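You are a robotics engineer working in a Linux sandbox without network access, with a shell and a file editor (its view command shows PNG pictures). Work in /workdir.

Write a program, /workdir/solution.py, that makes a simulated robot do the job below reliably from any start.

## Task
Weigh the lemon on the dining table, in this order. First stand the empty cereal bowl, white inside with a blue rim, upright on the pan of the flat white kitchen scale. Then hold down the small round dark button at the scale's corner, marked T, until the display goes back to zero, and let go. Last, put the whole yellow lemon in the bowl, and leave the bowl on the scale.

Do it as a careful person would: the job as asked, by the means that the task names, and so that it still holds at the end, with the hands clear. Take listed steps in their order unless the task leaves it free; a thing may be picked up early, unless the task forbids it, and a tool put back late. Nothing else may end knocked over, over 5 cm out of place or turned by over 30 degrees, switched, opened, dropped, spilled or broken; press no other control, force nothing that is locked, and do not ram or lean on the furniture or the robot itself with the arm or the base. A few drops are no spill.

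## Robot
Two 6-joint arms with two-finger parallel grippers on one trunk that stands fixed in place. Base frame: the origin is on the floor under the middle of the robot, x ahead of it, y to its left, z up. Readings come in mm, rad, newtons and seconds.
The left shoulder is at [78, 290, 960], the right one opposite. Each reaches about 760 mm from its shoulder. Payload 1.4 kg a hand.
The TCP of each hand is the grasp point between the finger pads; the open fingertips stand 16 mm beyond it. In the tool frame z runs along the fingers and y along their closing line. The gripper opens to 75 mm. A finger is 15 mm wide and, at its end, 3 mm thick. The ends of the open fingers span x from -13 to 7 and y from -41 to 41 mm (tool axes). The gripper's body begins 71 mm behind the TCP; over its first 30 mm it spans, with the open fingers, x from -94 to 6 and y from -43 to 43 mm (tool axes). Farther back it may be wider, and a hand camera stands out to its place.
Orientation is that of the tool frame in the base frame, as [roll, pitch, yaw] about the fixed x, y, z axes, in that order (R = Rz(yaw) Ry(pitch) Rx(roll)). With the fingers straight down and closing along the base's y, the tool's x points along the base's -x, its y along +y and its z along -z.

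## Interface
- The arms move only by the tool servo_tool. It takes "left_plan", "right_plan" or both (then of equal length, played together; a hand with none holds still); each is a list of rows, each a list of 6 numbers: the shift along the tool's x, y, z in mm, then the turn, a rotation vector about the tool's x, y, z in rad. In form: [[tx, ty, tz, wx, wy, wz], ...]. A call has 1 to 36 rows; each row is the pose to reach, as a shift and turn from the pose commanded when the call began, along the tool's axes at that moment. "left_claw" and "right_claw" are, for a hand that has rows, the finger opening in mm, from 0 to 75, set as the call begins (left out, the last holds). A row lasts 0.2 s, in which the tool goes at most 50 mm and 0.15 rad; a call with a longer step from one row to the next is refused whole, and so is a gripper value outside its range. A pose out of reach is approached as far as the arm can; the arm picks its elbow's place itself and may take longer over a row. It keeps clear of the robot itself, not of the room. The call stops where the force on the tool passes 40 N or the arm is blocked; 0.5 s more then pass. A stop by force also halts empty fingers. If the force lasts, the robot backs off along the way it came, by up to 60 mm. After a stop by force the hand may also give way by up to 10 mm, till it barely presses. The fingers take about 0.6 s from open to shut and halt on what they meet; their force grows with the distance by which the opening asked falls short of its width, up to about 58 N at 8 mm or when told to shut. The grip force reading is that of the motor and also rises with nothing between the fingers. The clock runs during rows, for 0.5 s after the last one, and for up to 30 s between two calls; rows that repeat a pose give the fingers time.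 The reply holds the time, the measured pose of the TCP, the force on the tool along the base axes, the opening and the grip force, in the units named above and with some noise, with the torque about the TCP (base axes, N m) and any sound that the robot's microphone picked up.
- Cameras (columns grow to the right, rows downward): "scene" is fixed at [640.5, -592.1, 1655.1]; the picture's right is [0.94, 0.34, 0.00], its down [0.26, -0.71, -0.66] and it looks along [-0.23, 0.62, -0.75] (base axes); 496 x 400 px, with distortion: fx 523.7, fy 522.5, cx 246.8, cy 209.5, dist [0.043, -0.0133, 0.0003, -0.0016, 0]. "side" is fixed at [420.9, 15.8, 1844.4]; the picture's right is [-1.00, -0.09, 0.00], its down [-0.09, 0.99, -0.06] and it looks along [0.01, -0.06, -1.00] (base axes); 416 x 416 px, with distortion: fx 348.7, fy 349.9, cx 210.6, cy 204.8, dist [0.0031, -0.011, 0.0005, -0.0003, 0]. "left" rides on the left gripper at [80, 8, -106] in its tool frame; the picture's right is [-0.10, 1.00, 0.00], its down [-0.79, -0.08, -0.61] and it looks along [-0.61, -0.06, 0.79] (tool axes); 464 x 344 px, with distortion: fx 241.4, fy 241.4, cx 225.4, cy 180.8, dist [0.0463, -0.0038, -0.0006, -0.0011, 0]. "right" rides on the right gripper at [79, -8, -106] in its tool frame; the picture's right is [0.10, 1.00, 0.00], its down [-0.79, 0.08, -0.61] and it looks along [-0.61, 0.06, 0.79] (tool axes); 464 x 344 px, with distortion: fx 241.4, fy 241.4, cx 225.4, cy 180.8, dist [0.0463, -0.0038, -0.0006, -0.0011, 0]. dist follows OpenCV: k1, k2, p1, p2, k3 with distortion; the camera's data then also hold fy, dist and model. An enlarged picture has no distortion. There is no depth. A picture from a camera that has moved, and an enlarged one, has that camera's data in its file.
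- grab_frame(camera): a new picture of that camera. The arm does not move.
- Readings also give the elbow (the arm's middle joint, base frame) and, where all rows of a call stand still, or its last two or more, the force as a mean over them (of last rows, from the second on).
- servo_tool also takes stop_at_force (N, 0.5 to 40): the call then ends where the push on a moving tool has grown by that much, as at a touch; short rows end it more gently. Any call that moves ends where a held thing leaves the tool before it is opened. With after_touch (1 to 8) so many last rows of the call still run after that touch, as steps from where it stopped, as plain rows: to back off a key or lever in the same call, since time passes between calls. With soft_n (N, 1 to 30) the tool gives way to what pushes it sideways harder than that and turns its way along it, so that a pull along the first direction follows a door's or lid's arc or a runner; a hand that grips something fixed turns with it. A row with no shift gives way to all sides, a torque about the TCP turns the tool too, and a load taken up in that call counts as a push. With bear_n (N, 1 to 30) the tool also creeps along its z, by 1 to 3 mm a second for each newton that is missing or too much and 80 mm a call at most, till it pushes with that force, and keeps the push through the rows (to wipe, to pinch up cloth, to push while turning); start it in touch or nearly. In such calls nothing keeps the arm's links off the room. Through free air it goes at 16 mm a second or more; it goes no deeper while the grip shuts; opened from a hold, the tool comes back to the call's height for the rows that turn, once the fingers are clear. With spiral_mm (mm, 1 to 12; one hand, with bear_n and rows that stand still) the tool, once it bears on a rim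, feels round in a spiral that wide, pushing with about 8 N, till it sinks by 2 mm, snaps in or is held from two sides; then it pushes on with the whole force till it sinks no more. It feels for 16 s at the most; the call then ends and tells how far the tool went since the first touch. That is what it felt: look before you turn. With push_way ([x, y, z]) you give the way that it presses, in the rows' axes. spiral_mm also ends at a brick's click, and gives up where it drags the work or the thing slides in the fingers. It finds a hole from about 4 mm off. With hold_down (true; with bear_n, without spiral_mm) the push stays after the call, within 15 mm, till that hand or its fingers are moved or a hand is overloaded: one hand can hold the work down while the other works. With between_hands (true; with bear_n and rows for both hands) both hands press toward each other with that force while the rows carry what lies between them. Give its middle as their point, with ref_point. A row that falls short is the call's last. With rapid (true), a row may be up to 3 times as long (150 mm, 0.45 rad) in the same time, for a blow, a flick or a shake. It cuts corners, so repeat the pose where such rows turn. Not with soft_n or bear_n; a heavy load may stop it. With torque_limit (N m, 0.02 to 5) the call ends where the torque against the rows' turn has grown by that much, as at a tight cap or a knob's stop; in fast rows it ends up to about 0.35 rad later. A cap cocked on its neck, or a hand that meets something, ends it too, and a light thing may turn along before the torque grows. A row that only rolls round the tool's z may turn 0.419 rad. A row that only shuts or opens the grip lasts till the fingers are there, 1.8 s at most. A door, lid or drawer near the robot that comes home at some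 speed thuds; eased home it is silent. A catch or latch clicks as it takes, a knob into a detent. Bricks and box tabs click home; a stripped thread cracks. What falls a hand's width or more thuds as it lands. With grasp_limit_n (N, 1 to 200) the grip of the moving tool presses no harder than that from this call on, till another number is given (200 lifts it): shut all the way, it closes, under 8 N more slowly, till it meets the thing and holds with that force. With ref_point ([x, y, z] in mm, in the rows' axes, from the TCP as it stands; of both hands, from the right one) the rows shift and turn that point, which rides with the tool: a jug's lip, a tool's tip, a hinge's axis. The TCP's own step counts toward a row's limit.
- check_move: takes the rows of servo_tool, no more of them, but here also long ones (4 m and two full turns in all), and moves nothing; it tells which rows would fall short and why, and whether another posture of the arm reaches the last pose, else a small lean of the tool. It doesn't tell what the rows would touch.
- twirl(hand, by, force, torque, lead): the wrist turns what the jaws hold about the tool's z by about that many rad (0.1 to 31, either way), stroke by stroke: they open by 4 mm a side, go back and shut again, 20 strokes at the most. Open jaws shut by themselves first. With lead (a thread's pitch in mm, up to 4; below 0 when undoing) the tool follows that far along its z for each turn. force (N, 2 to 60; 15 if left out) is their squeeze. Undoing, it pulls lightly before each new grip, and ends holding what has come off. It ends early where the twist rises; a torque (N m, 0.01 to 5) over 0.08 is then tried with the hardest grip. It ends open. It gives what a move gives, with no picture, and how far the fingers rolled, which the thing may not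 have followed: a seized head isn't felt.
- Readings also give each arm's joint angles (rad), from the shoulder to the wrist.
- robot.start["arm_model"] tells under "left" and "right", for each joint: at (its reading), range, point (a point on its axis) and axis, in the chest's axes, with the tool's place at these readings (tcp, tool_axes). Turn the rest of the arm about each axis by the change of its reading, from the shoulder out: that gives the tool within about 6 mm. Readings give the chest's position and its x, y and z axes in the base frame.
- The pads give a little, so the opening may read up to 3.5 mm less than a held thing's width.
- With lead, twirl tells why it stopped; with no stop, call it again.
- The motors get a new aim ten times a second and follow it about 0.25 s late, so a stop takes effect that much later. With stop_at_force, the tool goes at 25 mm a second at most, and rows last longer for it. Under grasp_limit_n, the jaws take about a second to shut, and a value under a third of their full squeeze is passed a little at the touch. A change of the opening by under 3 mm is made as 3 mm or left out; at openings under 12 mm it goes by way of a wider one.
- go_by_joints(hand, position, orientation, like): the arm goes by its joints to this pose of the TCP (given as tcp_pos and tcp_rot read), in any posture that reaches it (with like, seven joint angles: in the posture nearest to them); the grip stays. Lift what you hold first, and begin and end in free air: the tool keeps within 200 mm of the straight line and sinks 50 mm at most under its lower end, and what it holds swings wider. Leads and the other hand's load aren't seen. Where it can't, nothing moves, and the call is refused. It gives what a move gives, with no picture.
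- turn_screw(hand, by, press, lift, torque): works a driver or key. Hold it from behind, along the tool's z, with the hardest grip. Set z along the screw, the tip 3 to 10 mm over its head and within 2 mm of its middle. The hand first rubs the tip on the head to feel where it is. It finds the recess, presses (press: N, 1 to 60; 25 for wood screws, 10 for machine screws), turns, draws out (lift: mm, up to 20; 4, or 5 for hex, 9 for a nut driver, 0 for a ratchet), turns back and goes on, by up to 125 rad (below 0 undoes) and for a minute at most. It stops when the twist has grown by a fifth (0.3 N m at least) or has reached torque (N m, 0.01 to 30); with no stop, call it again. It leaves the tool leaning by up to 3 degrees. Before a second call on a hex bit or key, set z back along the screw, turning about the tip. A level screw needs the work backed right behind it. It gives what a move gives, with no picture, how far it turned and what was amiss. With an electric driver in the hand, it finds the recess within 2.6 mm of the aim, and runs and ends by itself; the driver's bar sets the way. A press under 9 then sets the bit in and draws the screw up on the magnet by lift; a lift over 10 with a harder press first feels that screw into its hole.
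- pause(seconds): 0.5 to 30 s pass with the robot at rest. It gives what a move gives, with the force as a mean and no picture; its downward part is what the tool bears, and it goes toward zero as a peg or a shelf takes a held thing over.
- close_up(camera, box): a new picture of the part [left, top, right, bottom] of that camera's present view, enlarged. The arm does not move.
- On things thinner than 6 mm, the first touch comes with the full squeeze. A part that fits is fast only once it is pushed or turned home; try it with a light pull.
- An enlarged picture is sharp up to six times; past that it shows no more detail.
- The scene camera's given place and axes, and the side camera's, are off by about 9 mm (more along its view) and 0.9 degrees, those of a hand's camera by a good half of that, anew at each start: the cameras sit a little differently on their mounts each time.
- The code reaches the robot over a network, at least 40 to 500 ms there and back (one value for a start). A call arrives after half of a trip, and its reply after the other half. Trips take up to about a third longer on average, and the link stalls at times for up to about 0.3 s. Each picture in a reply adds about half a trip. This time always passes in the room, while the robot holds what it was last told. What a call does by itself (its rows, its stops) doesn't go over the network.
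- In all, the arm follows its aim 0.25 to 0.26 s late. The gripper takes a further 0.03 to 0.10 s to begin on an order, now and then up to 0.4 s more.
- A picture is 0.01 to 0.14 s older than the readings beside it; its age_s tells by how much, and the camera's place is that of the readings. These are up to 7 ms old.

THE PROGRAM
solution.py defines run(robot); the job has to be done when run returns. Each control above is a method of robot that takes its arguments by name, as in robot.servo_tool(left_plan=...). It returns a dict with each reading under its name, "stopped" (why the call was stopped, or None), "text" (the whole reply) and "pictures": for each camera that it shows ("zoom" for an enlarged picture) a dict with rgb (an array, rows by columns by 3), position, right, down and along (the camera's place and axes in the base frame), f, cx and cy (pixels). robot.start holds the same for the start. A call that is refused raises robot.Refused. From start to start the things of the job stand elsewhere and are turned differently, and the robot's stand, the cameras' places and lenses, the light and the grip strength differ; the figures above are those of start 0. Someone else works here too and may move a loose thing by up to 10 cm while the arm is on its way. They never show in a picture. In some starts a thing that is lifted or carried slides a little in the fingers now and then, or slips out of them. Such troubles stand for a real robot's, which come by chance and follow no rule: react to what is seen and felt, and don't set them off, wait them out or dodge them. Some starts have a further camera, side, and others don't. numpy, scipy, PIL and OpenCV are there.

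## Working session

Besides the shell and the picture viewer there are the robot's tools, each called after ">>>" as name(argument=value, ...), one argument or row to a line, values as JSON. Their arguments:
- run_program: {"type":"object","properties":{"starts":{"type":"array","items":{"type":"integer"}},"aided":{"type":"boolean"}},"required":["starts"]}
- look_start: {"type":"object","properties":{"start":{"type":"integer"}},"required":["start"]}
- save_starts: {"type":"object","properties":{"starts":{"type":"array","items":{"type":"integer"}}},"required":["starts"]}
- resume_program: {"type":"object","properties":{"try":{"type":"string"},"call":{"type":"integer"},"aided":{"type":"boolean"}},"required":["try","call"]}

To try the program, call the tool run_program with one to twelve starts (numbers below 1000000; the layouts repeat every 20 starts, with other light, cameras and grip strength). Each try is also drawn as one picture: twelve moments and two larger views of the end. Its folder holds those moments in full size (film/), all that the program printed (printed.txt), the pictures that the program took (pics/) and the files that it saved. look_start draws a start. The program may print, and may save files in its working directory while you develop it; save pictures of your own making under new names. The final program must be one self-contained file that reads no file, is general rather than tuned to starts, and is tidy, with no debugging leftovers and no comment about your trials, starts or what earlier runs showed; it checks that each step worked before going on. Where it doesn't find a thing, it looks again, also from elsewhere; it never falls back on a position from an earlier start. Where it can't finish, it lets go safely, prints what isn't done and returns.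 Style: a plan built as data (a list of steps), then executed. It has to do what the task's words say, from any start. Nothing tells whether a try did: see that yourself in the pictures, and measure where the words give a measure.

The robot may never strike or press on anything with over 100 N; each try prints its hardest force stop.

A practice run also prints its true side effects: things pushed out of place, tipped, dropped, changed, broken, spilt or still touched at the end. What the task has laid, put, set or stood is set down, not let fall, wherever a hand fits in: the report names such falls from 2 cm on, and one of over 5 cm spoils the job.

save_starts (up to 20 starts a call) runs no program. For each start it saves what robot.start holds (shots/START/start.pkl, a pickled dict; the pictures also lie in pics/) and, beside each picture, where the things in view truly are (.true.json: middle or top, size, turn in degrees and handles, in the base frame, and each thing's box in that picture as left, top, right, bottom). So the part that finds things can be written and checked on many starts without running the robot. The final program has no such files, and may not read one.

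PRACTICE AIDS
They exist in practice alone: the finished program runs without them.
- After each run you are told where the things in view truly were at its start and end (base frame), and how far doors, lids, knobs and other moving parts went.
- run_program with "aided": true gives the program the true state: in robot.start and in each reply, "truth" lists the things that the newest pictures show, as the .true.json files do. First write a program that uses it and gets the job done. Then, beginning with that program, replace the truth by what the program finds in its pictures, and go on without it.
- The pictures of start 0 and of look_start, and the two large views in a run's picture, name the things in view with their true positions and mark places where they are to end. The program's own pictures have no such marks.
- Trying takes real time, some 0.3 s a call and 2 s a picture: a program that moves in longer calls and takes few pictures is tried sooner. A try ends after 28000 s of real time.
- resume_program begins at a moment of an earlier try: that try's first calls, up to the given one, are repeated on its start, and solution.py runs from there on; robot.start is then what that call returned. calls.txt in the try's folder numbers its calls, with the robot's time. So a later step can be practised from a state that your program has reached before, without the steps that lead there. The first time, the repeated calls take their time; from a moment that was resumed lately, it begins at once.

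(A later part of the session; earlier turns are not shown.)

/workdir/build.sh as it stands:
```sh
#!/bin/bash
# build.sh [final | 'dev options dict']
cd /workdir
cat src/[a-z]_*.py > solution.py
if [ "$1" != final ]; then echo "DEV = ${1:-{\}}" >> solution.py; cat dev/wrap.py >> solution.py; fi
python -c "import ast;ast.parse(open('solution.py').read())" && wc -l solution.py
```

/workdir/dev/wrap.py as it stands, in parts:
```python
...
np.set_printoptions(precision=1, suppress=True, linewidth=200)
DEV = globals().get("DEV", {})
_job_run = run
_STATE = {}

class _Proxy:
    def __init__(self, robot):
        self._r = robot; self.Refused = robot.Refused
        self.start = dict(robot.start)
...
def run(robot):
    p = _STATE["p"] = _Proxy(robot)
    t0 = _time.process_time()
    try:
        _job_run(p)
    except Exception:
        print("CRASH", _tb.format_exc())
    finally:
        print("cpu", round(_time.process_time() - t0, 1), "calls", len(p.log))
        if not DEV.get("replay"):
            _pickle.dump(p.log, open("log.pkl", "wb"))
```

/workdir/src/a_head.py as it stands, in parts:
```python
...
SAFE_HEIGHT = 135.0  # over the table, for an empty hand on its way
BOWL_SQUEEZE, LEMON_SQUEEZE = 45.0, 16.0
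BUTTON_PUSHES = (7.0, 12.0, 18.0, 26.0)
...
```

>>> run_program(
  starts=[0,5,11,8],
  aided=true,
)

```text
start 0: the program ran to its end; ended at 162 s after 95 calls; force stops 0; side effects: none; picture: runs/010_start0/film.png
truly, at the start (base frame, mm): cereal bowl middle [533.0, -182.0, 781.0], turned 87.0 degrees; kitchen scale pan top [618.0, 60.0, 768.0], turned -90.0 degrees; kitchen scale tare button middle [514.0, 5.0, 769.0], slid to -0.0 (shut 0.0, open 2.0); lemon middle [515.0, 315.0, 777.0]; kitchen scale middle [600.0, 60.0, 759.0], turned -90.0 degrees
truly, at the end (base frame, mm): cereal bowl middle [612.0, 57.0, 799.0], turned 124.0 degrees; kitchen scale pan top [618.0, 60.0, 768.0], turned -90.0 degrees; kitchen scale tare button middle [514.0, 5.0, 769.0], slid to -0.0 (shut 0.0, open 2.0); lemon middle [633.0, 52.0, 802.0]
truly, parts that move: kitchen scale tare button slides from 0 (shut) to 2 (open) mm: -0 at the start, -0 to 2 on the way, -0 at the end
p 74.9 {'left_claw': 75.0}  
   69 t120 l n3 d21 w1 -> [511.5 304.9 868. ] F[2.  1.  0.9] gap 74.9   
   70 grab_frame {'camera': 'left'}
 seek: lemon [509.7 329.7 778.7] tilt 0.0 err [-2.5  5.7  1.7]
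   71 t122 l n6 d51 w0 -> [514.  307.7 821.6] F[-6.  -0.4  1.8] gap 74.9   
   72 grab_frame {'camera': 'left'}
 seek: lemon [508.6 331.3 777.8] tilt 0.0 err [-3.6  7.3  0.8]
   73 t124 l n3 d13 w0 -> [508.2 309.7 806.8] F[ 2.6 -0.6  0.7] gap 74.9   
   74 t125 l n2 d5 w0 -> [507.2 311.2 807.5] F[-4.  -0.6 -0.7] gap 74.9   
   75 t126 l n2 d4 w0 -> [511.6 313.6 812.5] F[-2.4 -0.4  0.4] gap 74.9   
   76 t129 l n5 d30 w0 -> [512.5 313.5 786.6] F[-4.   0.   1.7] gap 74.9 {'stop_at_force': 30}  
   77 t130 l n2 d5 w1 -> [510.8 313.1 781.9] F[0.2 0.5 1.3] gap 74.9   
   78 t134 l n7 d0 w0 -> [509.3 311.9 779.8] F[-0.5 -0.2  1.8] gap 49.0 {'grasp_limit_n': 16.0, 'left_claw': 0.0}  
== lay_lemon_in_bowl
   79 t135 l n3 d27 w0 -> [501.8 311.6 789.9] F[ 0.2  0.4 -3.6] gap 49.0   
   80 grab_frame {'camera': 'left'}
 check_hold: in tool [-2.8  0.1  1.2] [499.2 330.  787. ] tilt 2.9err [-5.  6.  2.]
   81 t139 l n15 d177 w76 -> [563.1 171.2 876.4] F[-0.4  2.  -1.7] gap 49.0   
   82 t142 l n11 d133 w1 -> [612.3  44.8 886.4] F[-7.   2.5 -2. ] gap 49.0   
   83 grab_frame {'camera': 'left'}
 check_hold: in tool [-3.  -0.3  1.4] [610.7  59.6 885.6] tilt 36.3err [-4.6  2.6  5.6]
   84 grab_frame {'camera': 'left'}
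 seek: bowl [608.1  66.9 833.1] tilt 1.2 err [-1.2  0.9  6.1]
   85 t146 l n10 d69 w2 -> [609.   49.1 821. ] F[ 1.  -0.2  1.6] gap 49.0   
   86 t147 l n2 d5 w0 -> [608.4  51.6 816.9] F[-2.  -0.2  0. ] gap 49.0   
   87 t149 l n4 d10 w0 -> [611.7  51.5 810. ] F[-0.1 -0.5  1.4] gap 49.0   
   88 t150 l n2 d4 w0 -> [612.5  51.2 808.7] F[ 1.9 -1.4  2.3] gap 49.0   
   89 t151 l n2 d4 w1 -> [612.   51.3 808.5] F[-2.1  0.7  1.5] gap 49.0   
   90 t153 l n7 d0 w0 -> [610.1  52.3 805.2] F[ 0.7 -0.5  1.3] gap 66.1 {'grasp_limit_n': 200, 'left_claw': 66.4}  
   91 t156 l n7 d71 w0 -> [607.9  54.9 858.4] F[-1.6  0.7 -2.2] gap 66.1   
   92 grab_frame {'camera': 'left'}
 seek: bowl [609.2  69.9 833.2] tilt 1.7 err [-0.1  3.9  6.2]
   93 grab_frame {'camera': 'left'}
 seek: lemon [634.3  63.7 805. ] tilt 35.5 err [4.1 2.6 3. ]
== clear_hands
   94 t158 l n3 d34 w0 -> [593.   61.7 892.5] F[ 5.9 -3.5  0.7] gap 66.1   
   95 t162 l n17 d410 w43 -> [296.8 333.9 970.9] F[ 2.7 -0.7  1.5] gap 74.9 {'left_claw': 75.0}  
Done: the lemon is being weighed in the bowl.
cpu 5.2 calls 96

start 5: the program ran to its end; ended at 209 s after 125 calls; force stops 0; side effects: none; picture: runs/010_start5/film.png
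truly, at the start (base frame, mm): cereal bowl middle [591.0, -145.0, 781.0], turned -64.0 degrees; kitchen scale pan top [618.0, 110.0, 768.0], turned -90.0 degrees; kitchen scale tare button middle [514.0, 55.0, 769.0], slid to -0.0 (shut 0.0, open 2.0); lemon middle [484.0, 315.0, 777.0]; kitchen scale middle [600.0, 110.0, 759.0], turned -90.0 degrees
truly, at the end (base frame, mm): cereal bowl middle [619.0, 108.0, 799.0], turned -33.0 degrees; kitchen scale pan top [618.0, 110.0, 768.0], turned -90.0 degrees; kitchen scale tare button middle [514.0, 55.0, 769.0], slid to -0.0 (shut 0.0, open 2.0); lemon middle [626.0, 104.0, 802.0]; kitchen scale middle [600.0, 110.0, 759.0], turned -90.0 degrees
truly, parts that move: kitchen scale tare button slides from 0 (shut) to 2 (open) mm: -0 at the start, -0 to 2 on the way, -0 at the end
7]}
 display: zero
== take_lemon
   100 t163 r n6 d80 w0 -> [493.4  45.6 897.3] F[6.1 3.4 0.6] gap 0.0   
   101 t168 r n19 d435 w26 -> [ 302.1 -338.7  972.7] F[ 0.   0.  -0.2] gap 75.0 {'right_claw': 75.0}  
   102 t171 l n12 d198 w61 -> [477.  310.1 890.8] F[-8.4 -1.  -0.5] gap 75.0 {'left_claw': 75.0}  
   103 t172 l n4 d25 w1 -> [483.8 308.5 868.7] F[1.5 0.7 2.1] gap 75.0   
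   104 grab_frame {'camera': 'left'}
 seek: lemon [476.  317.8 777.4] tilt 0.0 err [5.8 5.6 0.4]
   105 t174 l n6 d53 w1 -> [485.9 311.4 817.4] F[-0.8  0.2  1.9] gap 75.0   
   106 grab_frame {'camera': 'left'}
 seek: lemon [475.1 317.8 778.1] tilt 0.0 err [4.8 5.7 1.1]
   107 t176 l n2 d7 w0 -> [484.1 312.  809.4] F[-8.7 -0.8  0.8] gap 75.0   
   108 t178 l n5 d27 w1 -> [486.6 313.8 783.3] F[ 0.7 -0.3  2.1] gap 75.0 {'stop_at_force': 30}  
   109 t182 l n7 d0 w0 -> [483.5 314.6 780.2] F[-3.3 -1.   1.2] gap 51.3 {'grasp_limit_n': 16.0, 'left_claw': 0.0}  
== lay_lemon_in_bowl
   110 t183 l n3 d27 w0 -> [476.6 313.3 792.8] F[ 4.6  0.1 -3.7] gap 51.3   
   111 grab_frame {'camera': 'left'}
 check_hold: in tool [-1.9 -1.3  1.2] [467.3 315.1 790.1] tilt 2.1err [4.  4.1 2.1]
   112 t188 l n20 d143 w105 -> [545.6 222.2 876.6] F[ 5.   0.3 -1.2] gap 51.3   
   113 t191 l n11 d133 w1 -> [615.4 108.1 885.4] F[-9.5  3.6 -1.5] gap 51.3   
   114 grab_frame {'camera': 'left'}
 check_hold: in tool [-1.5 -0.6  0.9] [605.5 107.1 883.9] tilt 31.5err [-2.8 -0.9  3.9]
   115 grab_frame {'camera': 'left'}
 seek: bowl [608.9 105.2 830.7] tilt 0.2 err [ 0.6 -1.9  3.7]
   116 t194 l n10 d70 w2 -> [619.2 106.  816.9] F[-8.8  4.1  0.9] gap 51.3   
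   117 t196 l n5 d12 w0 -> [621.2 105.2 809. ] F[ 0.3 -0.7  1.2] gap 51.3   
   118 t197 l n3 d5 w0 -> [622.4 105.3 806.8] F[ 6.8 -3.1  2.7] gap 51.3   
   119 t198 l n3 d4 w1 -> [621.9 105.4 806.7] F[ 5.8 -2.4  2.5] gap 51.3   
   120 t201 l n7 d0 w0 -> [622.5 105.4 807.6] F[1.  0.5 1.8] gap 66.5 {'grasp_limit_n': 200, 'left_claw': 66.4}  
   121 t203 l n7 d71 w0 -> [616.4 106.4 863.4] F[-10.4   4.   -1.9] gap 66.5   
   122 grab_frame {'camera': 'left'}
 seek: bowl [609.3 105.2 830.6] tilt 0.2 err [ 0.9 -1.9  3.6]
   123 grab_frame {'camera': 'left'}
 seek: lemon [616.4 100.8 804.6] tilt 31.3 err [ 1.  -2.4  2.6]
== clear_hands
   124 t205 l n3 d26 w0 -> [605.2 110.8 884.2] F[-0.9  0.  -1.2] gap 66.5   
   125 t209 l n16 d395 w45 -> [302.  349.7 968.3] F[2.5 0.  1.5] gap 75.0 {'left_claw': 75.0}  
Done: the lemon is being weighed in the bowl.
cpu 7.2 calls 126

start 11: the program ran to its end; ended at 210 s after 106 calls; force stops 0; side effects: none; picture: runs/010_start11/film.png
truly, at the start (base frame, mm): cereal bowl middle [647.0, -144.0, 781.0], turned -153.0 degrees; kitchen scale pan top [618.0, 60.0, 768.0], turned -90.0 degrees; kitchen scale tare button middle [514.0, 5.0, 769.0], slid to -0.0 (shut 0.0, open 2.0); lemon middle [622.0, 189.0, 777.0]; kitchen scale middle [600.0, 60.0, 759.0], turned -90.0 degrees
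truly, at the end (base frame, mm): cereal bowl middle [621.0, 59.0, 799.0], turned -146.0 degrees; kitchen scale pan top [618.0, 60.0, 768.0], turned -90.0 degrees; kitchen scale tare button middle [514.0, 5.0, 769.0], slid to -0.0 (shut 0.0, open 2.0); lemon middle [628.0, 59.0, 802.0]
truly, parts that move: kitchen scale tare button slides from 0 (shut) to 2 (open) mm: -0 at the start, -0 to 2 on the way, -0 at the end; nut cracker lever turns from -65 (shut) to 6 (open) degrees: -65 at the start, -65 to -65 on the way, -65 at the end
r [-0.4  0.8  0.8]
   81 close_up {'camera': 'right', 'box': [228, 14, 384, 170]}
 display: zero
== take_lemon
   82 t156 r n6 d84 w0 -> [489.3  -0.6 890.7] F[ 0.   0.2 -2.1] gap 0.0   
   83 t161 r n18 d399 w27 -> [ 294.1 -336.5  975.5] F[ 3.4 -0.1  0.6] gap 74.5 {'right_claw': 75.0}  
   84 t165 l n15 d354 w77 -> [601.3 192.7 885.2] F[-7.7  1.6 -0.9] gap 75.0 {'left_claw': 75.0}  
   85 t167 l n3 d23 w1 -> [610.7 189.  869. ] F[-1.   0.5  0.5] gap 75.0   
   86 t168 l n2 d7 w1 -> [605.7 188.3 858.3] F[1.2 1.1 0.6] gap 75.0   
   87 grab_frame {'camera': 'left'}
 seek: lemon [616.2 186.4 778.8] tilt 0.0 err [-1.1 -1.2  1.8]
   88 t171 l n5 d46 w1 -> [615.4 185.3 814.3] F[0.1 0.9 0.3] gap 75.0   
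   89 grab_frame {'camera': 'left'}
 seek: lemon [615.8 185.1 779. ] tilt 0.0 err [-1.5 -2.4  2. ]
   90 t173 l n2 d7 w0 -> [617.9 183.8 807.8] F[-9.7  2.4  0.7] gap 75.0   
   91 t175 l n5 d28 w0 -> [624.5 182.3 781.1] F[-7.4  1.6  1.2] gap 75.0 {'stop_at_force': 30}  
   92 t180 l n7 d0 w0 -> [627.1 182.1 780.1] F[-3.3  0.2  0.9] gap 49.0 {'grasp_limit_n': 16.0, 'left_claw': 0.0}  
== lay_lemon_in_bowl
   93 t182 l n3 d27 w0 -> [620.2 182.6 789.4] F[-2.7  0.  -2.2] gap 49.0   
   94 grab_frame {'camera': 'left'}
 check_hold: in tool [-4.9 -2.7  2.8] [612.8 186.1 788.1] tilt 1.7err [-0.5 -3.4  3.1]
   95 t187 l n21 d82 w113 -> [619.5 184.9 871.5] F[ 5.7 -0.3 -1.8] gap 49.0   
   96 t190 l n9 d119 w1 -> [624.6  63.2 884.5] F[-13.1   6.8  -2.3] gap 49.0   
   97 grab_frame {'camera': 'left'}
 check_hold: in tool [-3.3 -2.2  1.9] [616.3  58.4 885.9] tilt 41.8err [-12.4  -5.2   1.9]
   98 grab_frame {'camera': 'left'}
 seek: bowl [611.   51.7 829.8] tilt 2.0 err [-6.8 -5.8  2.8]
   99 t195 l n11 d73 w2 -> [619.3  57.7 813.9] F[-3.9  2.2 -0.4] gap 49.0   
   100 t197 l n5 d13 w0 -> [620.4  56.5 803.6] F[ 1.5 -0.1  1.1] gap 49.0   
   101 t200 l n7 d0 w0 -> [620.3  56.3 803.5] F[-4.3  2.3  0.1] gap 66.0 {'grasp_limit_n': 200, 'left_claw': 66.4}  
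   102 t202 l n7 d71 w0 -> [620.9  56.6 863.1] F[-2.1  1.2 -1.9] gap 66.0   
   103 grab_frame {'camera': 'left'}
 seek: bowl [610.4  51.9 830.1] tilt 2.4 err [-7.5 -5.6  3.1]
   104 grab_frame {'camera': 'left'}
 seek: lemon [618.3  50.7 803.7] tilt 40.4 err [-6.6 -6.9  1.7]
== clear_hands
   105 t205 l n3 d26 w0 -> [605.9  62.4 882.6] F[ 9.8 -5.   0.5] gap 66.0   
   106 t210 l n17 d428 w43 -> [302.9 348.8 966. ] F[ 5.  -0.1  1.8] gap 75.0 {'left_claw': 75.0}  
Done: the lemon is being weighed in the bowl.
cpu 5.9 calls 107

start 8: the program ran to its end; ended at 184 s after 112 calls; force stops 0; side effects: none; picture: runs/010_start8/film.png
truly, at the start (base frame, mm): cereal bowl middle [670.0, -156.0, 781.0], turned 160.0 degrees; kitchen scale pan top [618.0, 60.0, 768.0], turned -90.0 degrees; kitchen scale tare button middle [514.0, 5.0, 769.0], slid to -0.0 (shut 0.0, open 2.0); lemon middle [514.0, 337.0, 777.0]; kitchen scale middle [600.0, 60.0, 759.0], turned -90.0 degrees
truly, at the end (base frame, mm): cereal bowl middle [610.0, 59.0, 799.0], turned 156.0 degrees; kitchen scale pan top [618.0, 61.0, 768.0], turned -89.0 degrees; kitchen scale tare button middle [515.0, 5.0, 769.0], slid to -0.0 (shut 0.0, open 2.0); lemon middle [612.0, 61.0, 802.0]
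truly, parts that move: kitchen scale tare button slides from 0 (shut) to 2 (open) mm: -0 at the start, -0 to 2 on the way, -0 at the end; hand coffee mill crank turns from 0 (shut) to 360 (open) degrees: -0 at the start, -0 to -0 on the way, -0 at the end
e_up: left skew [ 1.5  3.2 -1.1] offset [-15.2   6.9  -6. ] mount [-4.7  0.3  3. ] True
   88 t146 l n16 d233 w82 -> [514.3 316.  895.2] F[-0.9  0.9 -0.1] gap 75.0 {'left_claw': 75.0}  
   89 t148 l n4 d25 w1 -> [512.6 321.2 871.2] F[ 1.8 -0.7  2.3] gap 75.0   
   90 grab_frame {'camera': 'left'}
 seek: lemon [502.5 350.8 773.4] tilt 0.0 err [ 3.7 21.2 -3.6]
   91 t149 l n2 d28 w3 -> [512.5 341.4 887.7] F[-12.5  -2.   -2.2] gap 75.0 {'left_claw': 75.0}  
   92 t150 l n3 d20 w0 -> [517.8 341.3 873.3] F[0.5 0.4 1.7] gap 75.0   
   93 grab_frame {'camera': 'left'}
 seek: lemon [502.8 352.  770.7] tilt 0.0 err [ 4.  22.5 -6.3]
   94 t153 l n6 d60 w1 -> [517.1 340.9 813.7] F[-0.5  0.6  1.1] gap 75.0   
   95 grab_frame {'camera': 'left'}
 seek: lemon [501.  348.9 768.2] tilt 0.0 err [ 2.2 19.4 -8.8]
   96 t154 l n2 d9 w0 -> [513.2 339.3 803.2] F[0.7 0.5 2. ] gap 75.0   
   97 t156 l n5 d26 w1 -> [514.8 338.9 778.1] F[-7.9 -0.4  1.8] gap 75.0 {'stop_at_force': 30}  
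   98 t160 l n7 d0 w0 -> [514.1 338.4 776.2] F[-4.   0.4  0.1] gap 48.5 {'grasp_limit_n': 16.0, 'left_claw': 0.0}  
== lay_lemon_in_bowl
   99 t162 l n3 d27 w0 -> [510.  337.4 788.8] F[10.9  2.2 -3.2] gap 48.5   
   100 grab_frame {'camera': 'left'}
 check_hold: in tool [-2.6 -0.1  3.8] [496.2 346.4 778.9] tilt 1.7err [  2.4  17.9 -10.1]
   101 t166 l n17 d202 w88 -> [564.2 167.5 877.2] F[ 3.1 -0.4 -1.7] gap 48.5   
   102 t169 l n10 d133 w1 -> [610.6  39.8 891.7] F[-7.1  3.6 -2.4] gap 48.5   
   103 grab_frame {'camera': 'left'}
 check_hold: in tool [-3.8 -0.1  4.2] [600.3  44.2 884.6] tilt 36.6err [ 0.  -1.2  7.6]
   104 grab_frame {'camera': 'left'}
 seek: bowl [595.9  51.1 836.9] tilt 1.7 err [-1.3 -1.2  9.9]
   105 t172 l n10 d64 w2 -> [605.9  44.8 830.9] F[ 6.9 -4.1 -0.1] gap 48.5   
   106 t173 l n2 d4 w0 -> [604.8  46.3 825.5] F[-1.5 -0.2  1.1] gap 48.5   
   107 t175 l n4 d9 w0 -> [604.8  48.1 815.2] F[-7.   3.  -0.1] gap 48.5   
   108 t177 l n7 d0 w0 -> [606.8  47.4 817.2] F[-5.7  1.5 -0.1] gap 66.3 {'grasp_limit_n': 200, 'left_claw': 66.4}  
   109 t179 l n7 d71 w0 -> [606.8  47.4 875. ] F[-0.8 -0.2 -2. ] gap 66.3   
   110 grab_frame {'camera': 'left'}
 seek: bowl [596.7  53.5 837. ] tilt 2.1 err [-0.5  1.2 10. ]
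   111 grab_frame {'camera': 'left'}
 seek: lemon [603.7  53.5 806.6] tilt 34.3 err [ 4.6 -0.9  4.6]
== clear_hands
   112 t184 l n18 d433 w44 -> [309.5 343.8 974.4] F[ 2.7 -0.6  1.7] gap 75.0 {'left_claw': 75.0}  
Done: the lemon is being weighed in the bowl.
cpu 6.8 calls 113
```

```bash
cd /workdir; for s in 8 11; do echo "#### $s"; sed -n '/== take_bowl/,/== take_lemon/p' runs/010_start$s/printed.txt | cut -c1-170; done
```

```text
#### 8
== take_bowl
   11 t13 r n19 d410 w50 -> [483.6   4.2 904.8] F[-9.  -6.8 -2.6] gap 75.0 {'right_claw': 75.0}  
   12 grab_frame {'camera': 'right'}
 seek: scale [601.6  56.2 760.7] tilt 1.4 err [14.5  1.8 -7.3]
 true_up: right skew [ 0.5 -1.3  2.3] offset [-15.4  -8.    4.2] mount [ 4.7 -2.  -3.3] True
   13 t17 r n13 d214 w67 -> [ 586.1 -179.3  884.5] F[-3.3 -0.2  0.9] gap 44.1 {'right_claw': 44.0}  
   14 grab_frame {'camera': 'right'}
 seek: bowl [ 655.1 -166.6  810.1] tilt 0.9 err [-3.9 -5.4  1.1]
   15 t19 r n6 d59 w1 -> [ 592.5 -183.3  829.7] F[-0.2  0.6  2.2] gap 44.1   
   16 grab_frame {'camera': 'right'}
 seek: bowl [ 654.3 -166.6  809.9] tilt 1.3 err [-4.7 -5.3  0.9]
   17 t21 r n2 d10 w1 -> [ 594.3 -182.8  819. ] F[4.6 0.9 0.9] gap 44.1   
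   18 t23 r n5 d27 w0 -> [ 599.4 -181.7  788.3] F[-5.9 -1.5  1.7] gap 44.1 {'stop_at_force': 30}  
   19 t24 r n3 d7 w1 -> [ 605.9 -180.1  794.6] F[-5.8 -0.8  0.3] gap 44.1   
   20 t27 r n7 d0 w0 -> [ 607.5 -181.4  793.9] F[2.2 1.5 0. ] gap 7.8 {'grasp_limit_n': 45.0, 'right_claw': 0.0}  
== stand_bowl_on_pan
   21 t29 r n6 d27 w5 -> [ 608.1 -181.7  794.9] F[ 9.9  4.  -1.8] gap 7.8   
   22 t31 r n4 d35 w1 -> [ 601.9 -182.8  813.9] F[-5.1 -1.9 -4.8] gap 7.8   
   23 t32 r n3 d17 w2 -> [ 605.8 -181.2  827.5] F[ 1.1 -0.5 -4.7] gap 7.8   
   24 grab_frame {'camera': 'right'}
 check_hold: in tool [-10.6 -65.2   9.9] [ 651.1 -164.6  844.9] tilt 2.7err [-4.9 -4.3  3.9]
   25 t35 r n13 d196 w31 -> [600.2 -68.  869.2] F[-0.7  0.6  0.3] gap 0.0  stopped in row 8 (right hand): the held thing left the tool; the commanded pose is now the meas
Setback in 'stand the bowl on the scale': the right arm stopped in row 8 (right hand): the held thing left the tool; the commanded pose is now the measured one
Job.recover
   26 t37 r n7 d0 w0 -> [600.2 -67.9 869.1] F[-0.1 -0.3  0.4] gap 44.3 {'grasp_limit_n': 200, 'right_claw': 44.0}  
== survey
   27 t43 r n25 d413 w132 -> [ 308.8 -342.7  959. ] F[3.1 0.3 0.3] gap 75.0 {'right_claw': 75.0}  
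   28 grab_frame {'camera': 'scene'}
   29 close_up {'camera': 'scene', 'box': [260, 265, 362, 367]}
 find: bowl [669.4 -82.3 814.3] tilt 0.6 err [ 2.1 -1.2  5.3]
== take_bowl
   30 t50 r n22 d369 w114 -> [ 594.4 -131.7  883.5] F[-4.9 -1.8 -1.6] gap 44.1 {'right_claw': 44.0}  
   31 t51 r n3 d12 w1 -> [ 599.6 -125.4  875. ] F[ 0.3 -0.3  1.3] gap 44.1   
   32 grab_frame {'camera': 'right'}
 seek: bowl [661.5 -80.6 808.8] tilt 0.8 err [-5.7  0.6 -0.2]
   33 t53 r n6 d58 w0 -> [ 603.1 -103.6  825.7] F[-1.  -1.   1.8] gap 44.1   
   34 grab_frame {'camera': 'right'}
 seek: bowl [ 586.6 -141.2  810.1] tilt 0.4 err [-4.2  1.6  1.1]
   35 t56 r n5 d63 w0 -> [ 585.5 -125.5  865. ] F[ 6.7  2.5 -0.2] gap 44.1   
   36 t58 r n5 d96 w7 -> [ 522.6 -194.7  882. ] F[ 0.6  1.8 -0.2] gap 44.1 {'right_claw': 44.0}  
   37 t59 r n3 d13 w1 -> [ 521.9 -196.   874. ] F[-0.6  0.3  0.7] gap 44.1   
   38 grab_frame {'camera': 'right'}
 seek: bowl [ 584.9 -144.5  807.5] tilt 0.6 err [-5.9 -1.7 -1.5]
   39 t61 r n6 d58 w0 -> [ 531.4 -180.5  825.5] F[-4.4 -0.4  2.4] gap 44.1   
   40 grab_frame {'camera': 'right'}
 seek: bowl [ 584.2 -141.6  807.8] tilt 0.7 err [-6.6  1.2 -1.2]
   41 t63 r n3 d13 w1 -> [ 532.3 -172.   816.1] F[-0.2 -0.1  2.4] gap 44.1   
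   42 t65 r n5 d28 w1 -> [ 530.9 -163.3  785.8] F[-4.5 -1.9  0.9] gap 44.1 {'stop_at_force': 30}  
   43 t66 r n3 d7 w1 -> [ 536.7 -160.5  790. ] F[-4.2 -1.4  0.8] gap 44.1   
   44 t70 r n7 d0 w0 -> [ 539.6 -158.5  791.5] F[-2.3 -0.6  1.5] gap 4.9 {'grasp_limit_n': 45.0, 'right_claw': 0.0}  
== stand_bowl_on_pan
   45 t72 r n6 d26 w5 -> [ 540.  -157.9  792.2] F[-1.8 -1.4 -1. ] gap 4.9   
   46 t74 r n4 d35 w1 -> [ 534.  -160.6  815.1] F[ 3.9  0.2 -3.8] gap 4.0   
   47 t75 r n3 d13 w1 -> [ 536.4 -160.8  827.8] F[ 4.9  0.8 -4.4] gap 4.0   
   48 grab_frame {'camera': 'right'}
 check_hold: in tool [  1.3 -65.2  10.5] [ 582.8 -148.1  843.4] tilt 2.2err [-5.1 -1.3  1.4]
   49 t79 r n14 d197 w5 -> [562.1  33.9 841.9] F[ 5.2  3.6 -1.1] gap 4.0   
   50 grab_frame {'camera': 'right'}
 check_hold: in tool [  3.  -61.8  13.2] [604.6  50.2 854.1] tilt 1.2err [-3.6 -0.1  4.1]
   51 grab_frame {'camera': 'right'}
 seek: scale [584.4  55.4 770.6] tilt 1.6 err [-2.8  1.2  2.6]
 true_up: right skew [-0.2  0.1  1.9] offset [-11.   -7.9   3. ] mount [ 4.7 -2.  -3.3] True
   52 t81 r n4 d18 w1 -> [552.1  30.9 815.2] F[-3.8 -3.1 -3.9] gap 4.0   
   53 t82 r n3 d13 w1 -> [547.5  32.7 819.9] F[ 8.   4.6 -4.9] gap 4.0   
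   54 t84 r n3 d9 w1 -> [551.6  35.1 831.3] F[-1.8 -1.4 -5.1] gap 4.0   
   55 t85 r n5 d15 w0 -> [552.6  35.7 821.4] F[ 5.5  3.8 -2.7] gap 4.0   
   56 t87 r n3 d5 w1 -> [552.8  35.2 822.1] F[ 0.  -0.5 -2. ] gap 4.0   
   57 t88 r n3 d6 w0 -> [551.7  34.6 816.2] F[-14.7  -9.   -3.1] gap 4.0   
   58 t90 r n6 d26 w5 -> [548.   34.2 813.9] F[-3.4 -1.6 -0.6] gap 4.0   
   59 t93 r n7 d0 w0 -> [548.7  33.1 814. ] F[ 0.2 -0.4  0.6] gap 44.1 {'grasp_limit_n': 200, 'right_claw': 44.0}  
   60 t95 r n8 d85 w0 -> [535.8   4.4 888.2] F[4.9 4.3 0.1] gap 44.1   
   61 grab_frame {'camera': 'right'}
 seek: bowl [598.2  46.9 825.1] tilt 1.3 err [ 0.9 -5.4 -1.9]
== touch_button
   62 t102 r n29 d26 w158 -> [511.5   3.9 895.2] F[-2.9 -1.1  0.2] gap 0.0 {'right_claw': 0.0}  
   63 t104 r n7 d67 w1 -> [510.1   2.  829.3] F[-9.7 -5.6  0.7] gap 0.0   
   64 grab_frame {'camera': 'right'}
 seek: scale [592.1  50.2 762.7] tilt 1.7 err [ 4.9 -4.  -5.3]
 true_up: right skew [ 0.6 -1.4  1.6] offset [-18.   -4.5   4.9] mount [ 4.7 -2.  -3.3] True
   65 t107 r n6 d33 w2 -> [514.8   2.  794.8] F[-3.6 -0.7  1. ] gap 0.0   
   66 t108 r n2 d4 w0 -> [517.3   1.9 797.3] F[-6.7 -3.5  0.8] gap 0.0   
   67 grab_frame {'camera': 'right'}
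 seek: scale [588.2  53.6 768.4] tilt 0.1 err [ 1.  -0.6  0.4]
 true_up: right skew [ 0.7 -1.4  1.7] offset [-18.9  -3.9   4.4] mount [ 4.7 -2.  -3.3] True
   68 t110 r n4 d8 w0 -> [518.8  -0.8 790.8] F[-4.2 -1.5  1.9] gap 0.0   
   69 t111 r n2 d2 w0 -> [517.8  -0.5 787.8] F[-5.7 -3.1  0.3] gap 0.0   
   70 t112 r n3 d6 w1 -> [520.3   0.8 785.4] F[-0.1  0.7  2.1] gap 0.0   
   71 t113 r n2 d4 w0 -> [520.    1.1 783.3] F[3.6 1.3 2.8] gap 0.0   click
== hold_button
   72 t116 r n9 d43 w6 -> [518.5   1.2 781.5] F[-5.7 -2.6  8.6] gap 0.0   
   73 pause {'seconds': 2.5}
   74 grab_frame {'camera': 'right'}
 seek: scale [585.2  53.9 766.4] tilt 0.7 err [-2.  -0.3 -1.6]
   75 close_up {'camera': 'right', 'box': [214, 15, 375, 175]}
 display: weight
   76 pause {'seconds': 2.5}
   77 grab_frame {'camera': 'right'}
 seek: scale [585.2  54.  766.3] tilt 0.7 err [-2.  -0.2 -1.7]
   78 close_up {'camera': 'right', 'box': [214, 15, 375, 175]}
 display: weight
   79 t126 r n9 d43 w6 -> [520.1   1.1 784.2] F[-0.2  0.   2.3] gap 0.0   
   80 t128 r n5 d35 w0 -> [514.2  -2.1 796. ] F[ 0.2 -0.1 -2.7] gap 0.0   
== check_display
   81 pause {'seconds': 2.5}
   82 grab_frame {'camera': 'right'}
 seek: scale [585.8  55.7 769.4] tilt 0.2 err [-1.4  1.5  1.4]
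   83 close_up {'camera': 'right', 'box': [222, 15, 371, 164]}
 display: zero
== take_lemon
#### 11
== take_bowl
   11 t18 r n19 d416 w50 -> [493.4   7.5 904.2] F[-5.9 -4.6 -0.8] gap 75.0 {'right_claw': 75.0}  
   12 grab_frame {'camera': 'right'}
 seek: scale [601.8  81.9 780.5] tilt 3.7 err [ 5.3 23.5 12.5]
 true_up: right skew [-3.   2.2 -1. ] offset [ -1.3 -15.2  -4.7] mount [-4.2  1.6  6.8] True
   13 t23 r n14 d182 w71 -> [ 557.5 -161.5  881.3] F[ 2.   1.3 -0.5] gap 43.9 {'right_claw': 44.0}  
   14 grab_frame {'camera': 'right'}
 seek: bowl [ 647.3 -154.5  812.2] tilt 1.9 err [ 0.9 -9.5  3.2]
   15 t26 r n5 d46 w3 -> [ 574.2 -163.3  850.6] F[-0.1  0.4  2.3] gap 43.9   
   16 t27 r n3 d14 w2 -> [ 572.3 -167.   837.5] F[0.  1.  2.4] gap 43.9   
   17 grab_frame {'camera': 'right'}
 seek: bowl [ 646.1 -153.8  811. ] tilt 2.4 err [-0.2 -8.7  2. ]
   18 t29 r n2 d8 w0 -> [ 572.9 -166.7  829.9] F[-3.1 -1.1  2.1] gap 43.9   
   19 t32 r n5 d28 w0 -> [ 578.5 -164.3  800.4] F[-5.5 -2.2  1.9] gap 43.9 {'stop_at_force': 30}  
   20 t33 r n2 d5 w1 -> [ 582.1 -163.4  802.9] F[-4.2 -0.9  1.3] gap 43.9   
   21 t36 r n7 d0 w0 -> [ 584.8 -162.8  804.2] F[-4.3 -2.7  0.4] gap 4.6 {'grasp_limit_n': 45.0, 'right_claw': 0.0}  
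== stand_bowl_on_pan
   22 t39 r n6 d29 w5 -> [ 585.6 -162.9  805.8] F[-2.9 -1.5 -1.9] gap 4.6   
   23 t40 r n3 d31 w1 -> [ 579.3 -164.6  816.8] F[ 0.   0.  -5.6] gap 4.6   
   24 t42 r n3 d21 w2 -> [ 583.3 -162.9  842.1] F[ 5.4  2.8 -5. ] gap 3.7   
   25 grab_frame {'camera': 'right'}
 check_hold: in tool [-10.7 -65.3  13.5] [ 643.  -150.8  847.5] tilt 5.4err [-1.3 -4.7  5.5]
   26 t46 r n13 d191 w30 -> [593.5  18.6 879.6] F[3.9 1.6 0.6] gap 0.0  stopped in row 12 (right hand): the held thing left the tool; the commanded pose is now the measur
Setback in 'stand the bowl on the scale': the right arm stopped in row 12 (right hand): the held thing left the tool; the commanded pose is now the measured one
Job.recover
   27 t50 r n7 d0 w0 -> [592.5  18.5 877.8] F[-1.1 -0.7 -1.2] gap 44.4 {'grasp_limit_n': 200, 'right_claw': 44.0}  
== survey
   28 t56 r n27 d473 w142 -> [ 295.2 -334.4  970.5] F[ 0.9 -0.6  0.9] gap 75.0 {'right_claw': 75.0}  
   29 grab_frame {'camera': 'scene'}
   30 close_up {'camera': 'scene', 'box': [234, 227, 370, 364]}
 find: bowl [661.9  32.2 831.2] tilt 0.9 err [ 1.8 -2.   4.2]
== take_bowl
   31 t62 l n15 d344 w39 -> [502.3  89.  903.2] F[-5.1  3.1 -2. ] gap 75.0 {'left_claw': 75.0}  
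   32 grab_frame {'camera': 'left'}
 seek: scale [602.3  62.8 766. ] tilt 0.6 err [ 5.6  4.4 -2. ]
 true_up: left skew [-0.5 -0.2 -3.2] offset [-4.5  2.4  1.3] mount [ 4.2 -4.9 -2.3] True
   33 t68 l n20 d81 w104 -> [568.8  41.1 902.2] F[-6.9  3.3 -1.6] gap 43.9 {'left_claw': 44.0}  
   34 grab_frame {'camera': 'left'}
 seek: bowl [663.9  38.8 829.1] tilt 1.0 err [3.9 4.6 2.1]
   35 t71 l n6 d58 w2 -> [589.2  50.6 847.6] F[-6.1  2.8  1.3] gap 43.9   
   36 grab_frame {'camera': 'left'}
 seek: bowl [663.8  38.3 829.3] tilt 1.1 err [3.8 4.2 2.3]
   37 t73 l n2 d5 w1 -> [591.9  49.3 847.9] F[-2.4  1.3  1.4] gap 43.9   
   38 t75 l n2 d6 w1 -> [590.6  48.9 841.9] F[-0.3  0.1  1.9] gap 43.9   
   39 t77 l n5 d27 w0 -> [595.7  47.5 812.6] F[-7.2  2.6  0.7] gap 43.9 {'stop_at_force': 30}  
   40 t78 l n2 d6 w1 -> [601.9  44.7 816.7] F[ 1.8 -1.3  1.1] gap 43.9   
   41 t82 l n7 d0 w0 -> [600.3  45.2 815.9] F[ 1.6 -0.5  2.4] gap 6.2 {'grasp_limit_n': 45.0, 'left_claw': 0.0}  
== stand_bowl_on_pan
   42 t84 l n6 d30 w5 -> [603.3  43.7 817. ] F[ 1.5 -0.3 -1.2] gap 6.2   
   43 t85 l n2 d15 w0 -> [600.7  45.3 818.2] F[-1.7  0.2 -5.1] gap 6.2   
   44 t87 l n3 d14 w0 -> [601.   45.  833.9] F[ 9.9 -4.8 -3.8] gap 6.2   
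   45 grab_frame {'camera': 'left'}
 check_hold: in tool [-11.4 -66.5  11. ] [663.6  42.3 847.4] tilt 0.8err [3.6 3.2 5.4]
   46 t90 l n6 d57 w19 -> [554.9  77.9 834.1] F[ 6.3 -2.6 -3.4] gap 6.2   
   47 grab_frame {'camera': 'left'}
 check_hold: in tool [-11.5 -67.5  12.2] [614.   53.7 845.3] tilt 0.8err [6.1 4.1 2.3]
   48 grab_frame {'camera': 'left'}
 seek: scale [602.   61.6 767.5] tilt 1.0 err [ 5.2  3.2 -0.5]
 true_up: left skew [-0.2 -1.2 -3.2] offset [-10.8  -1.3   1. ] mount [ 4.2 -4.9 -2.3] True
   49 t93 l n3 d15 w1 -> [565.6  86.7 842.5] F[-0.2 -0.7 -2. ] gap 6.2   
   50 t95 l n4 d17 w2 -> [562.2  87.5 824.8] F[-1.7  0.5 -2.4] gap 6.2   
   51 t97 l n4 d10 w0 -> [564.8  86.8 818.6] F[-0.5 -0.8 -1. ] gap 6.2   
   52 t98 l n3 d4 w0 -> [567.7  85.8 815.9] F[-2.2  0.6 -1.9] gap 6.2   
   53 t100 l n3 d5 w1 -> [566.2  86.1 816.3] F[-4.9  1.7 -1.7] gap 6.2   
   54 t102 l n6 d30 w5 -> [565.5  88.5 814.5] F[ 3.  -1.6  1.2] gap 6.2   
   55 t105 l n7 d0 w0 -> [560.8  90.3 812.4] F[ 0.2 -0.6  1.2] gap 44.2 {'grasp_limit_n': 200, 'left_claw': 44.0}  
   56 t107 l n8 d85 w0 -> [534.3 107.7 874.8] F[ 3.3 -1.7 -0.2] gap 44.2   
   57 grab_frame {'camera': 'left'}
 seek: bowl [616.6  59.6 827.7] tilt 1.5 err [-1.1  2.   0.7]
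== touch_button
   58 t112 l n14 d349 w47 -> [304.6 351.3 969.6] F[ 2.8 -0.8  1.4] gap 75.0 {'left_claw': 75.0}  
   59 t117 r n18 d419 w27 -> [511.7  11.9 891.8] F[-11.6  -6.9  -1.9] gap 0.0 {'right_claw': 0.0}  
   60 t119 r n6 d56 w1 -> [511.6  15.1 840.6] F[-0.8  0.5  2. ] gap 0.0   
   61 grab_frame {'camera': 'right'}
 seek: scale [596.9  56.8 768.2] tilt 0.4 err [ 0.1 -1.6  0.2]
 true_up: right skew [-3.3  2.5 -0.8] offset [ -0.8 -13.5  -4.1] mount [-4.2  1.6  6.8] True
   62 t122 r n6 d34 w0 -> [510.7  13.9 804.9] F[-0.2  0.4  1. ] gap 0.0   
   63 grab_frame {'camera': 'right'}
 seek: scale [596.7  57.2 769.1] tilt 0.6 err [-0.1 -1.1  1.1]
 true_up: right skew [-2.8  2.9 -0.5] offset [ -0.2 -13.1  -5.2] mount [-4.2  1.6  6.8] True
   64 t124 r n3 d6 w1 -> [509.3  12.4 796.2] F[1.  0.6 0.6] gap 0.0   
   65 t126 r n2 d3 w0 -> [509.   12.3 796.3] F[-5.2 -2.7  0.2] gap 0.0   
   66 t127 r n2 d3 w0 -> [509.7  11.9 796.3] F[-0.9 -0.6 -0.1] gap 0.0   
   67 t129 r n3 d5 w0 -> [513.4  14.1 797.1] F[1.  1.7 0.8] gap 0.0   
   68 t130 r n3 d6 w1 -> [511.8  13.5 794.5] F[-2.2 -2.1  0.2] gap 0.0   
   69 t132 r n2 d3 w0 -> [512.  13. 793.] F[-2.6 -1.3  1.8] gap 0.0   click
== hold_button
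   70 t134 r n9 d45 w7 -> [511.   12.1 788.9] F[-4.1 -0.9  7.1] gap 0.0   
   71 pause {'seconds': 2.5}
   72 grab_frame {'camera': 'right'}
 seek: scale [595.7  58.2 764.9] tilt 0.4 err [-1.1 -0.1 -3.1]
   73 close_up {'camera': 'right', 'box': [220, 10, 395, 185]}
 display: weight
   74 pause {'seconds': 2.5}
   75 grab_frame {'camera': 'right'}
 seek: scale [595.6  58.1 764.8] tilt 0.3 err [-1.2 -0.2 -3.2]
   76 close_up {'camera': 'right', 'box': [220, 10, 395, 185]}
 display: weight
   77 t147 r n9 d45 w7 -> [512.   13.2 792.3] F[4.2 1.4 2.9] gap 0.0   
   78 t149 r n5 d35 w0 -> [504.9   9.5 808.7] F[ 3.   1.9 -2.1] gap 0.0   
== check_display
   79 pause {'seconds': 2.5}
   80 grab_frame {'camera': 'right'}
 seek: scale [596.4  59.1 768.8] tilt 0.2 err [-0.4  0.8  0.8]
   81 close_up {'camera': 'right', 'box': [228, 14, 384, 170]}
 display: zero
== take_lemon
```

View /workdir/runs/010_start8/film.png

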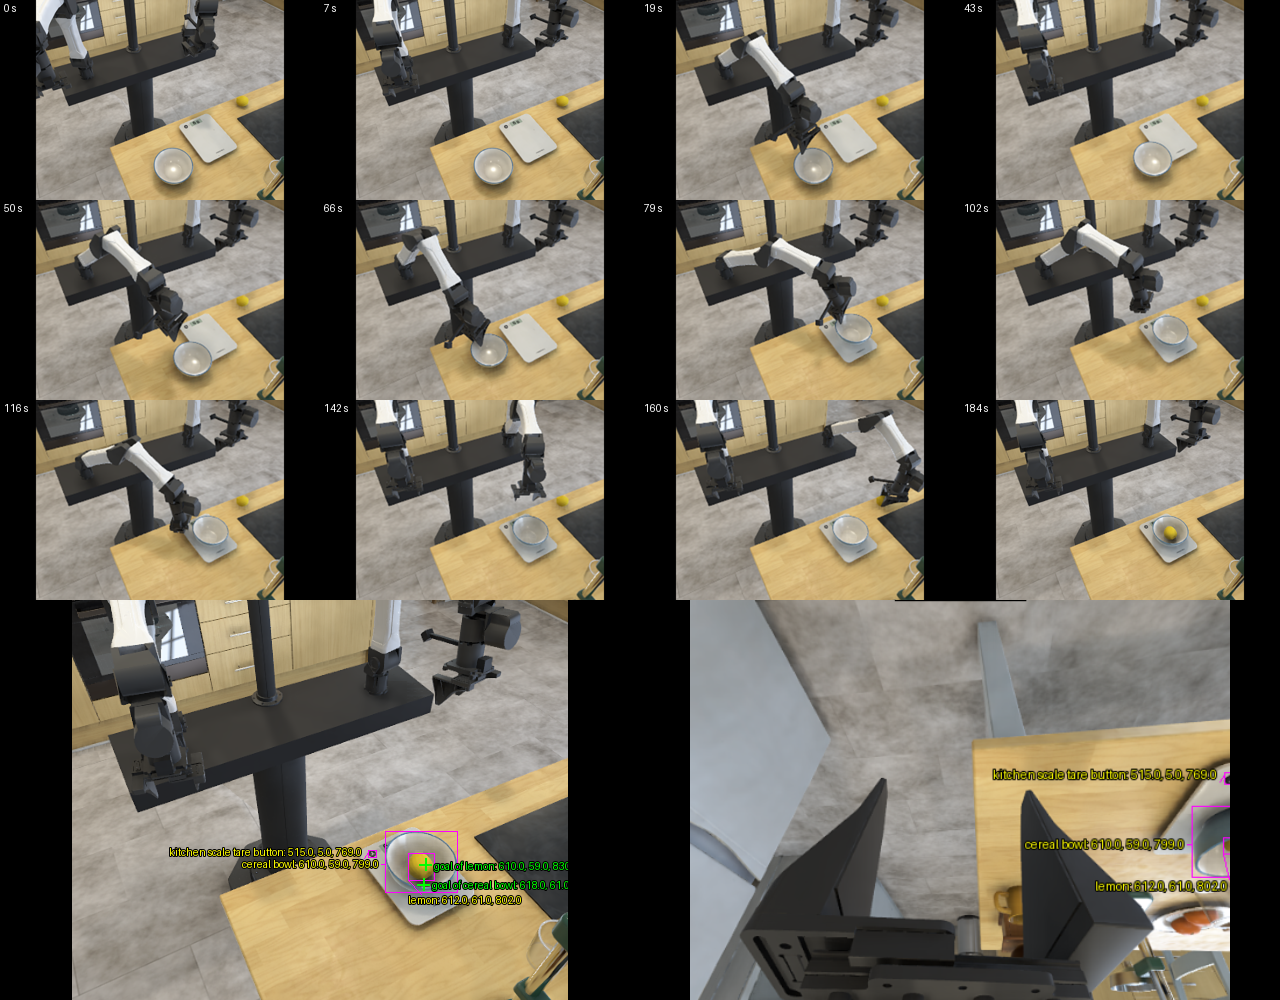

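```bash
cd /workdir; sed -i 's/BOWL_SQUEEZE, LEMON_SQUEEZE = 45.0, 16.0/BOWL_SQUEEZE, LEMON_SQUEEZE = 58.0, 16.0/' src/a_head.py; python - <<'E'
s=open('/workdir/dev/wrap.py').read()
# keep the tool's own reply short: detail goes to a file, only key lines are printed
s=s.replace('''DEV = globals().get("DEV", {})
''','''DEV = globals().get("DEV", {})
import builtins as _b
_LINES = []
def print(*a):
    t = " ".join(str(x) for x in a); _LINES.append(t)
    if t.startswith(("Setback", "Done", "Not done", "CRASH", "cpu")): _b.print(t[:160] if not t.startswith("CRASH") else t)
''')
s=s.replace('''        if not DEV.get("replay"):''','''        open("detail.txt", "w").write("\\n".join(_LINES) + "\\n")
        if not DEV.get("replay"):''')
open('/workdir/dev/wrap.py','w').write(s)
E
./build.sh
```

```text
1485 solution.py
```

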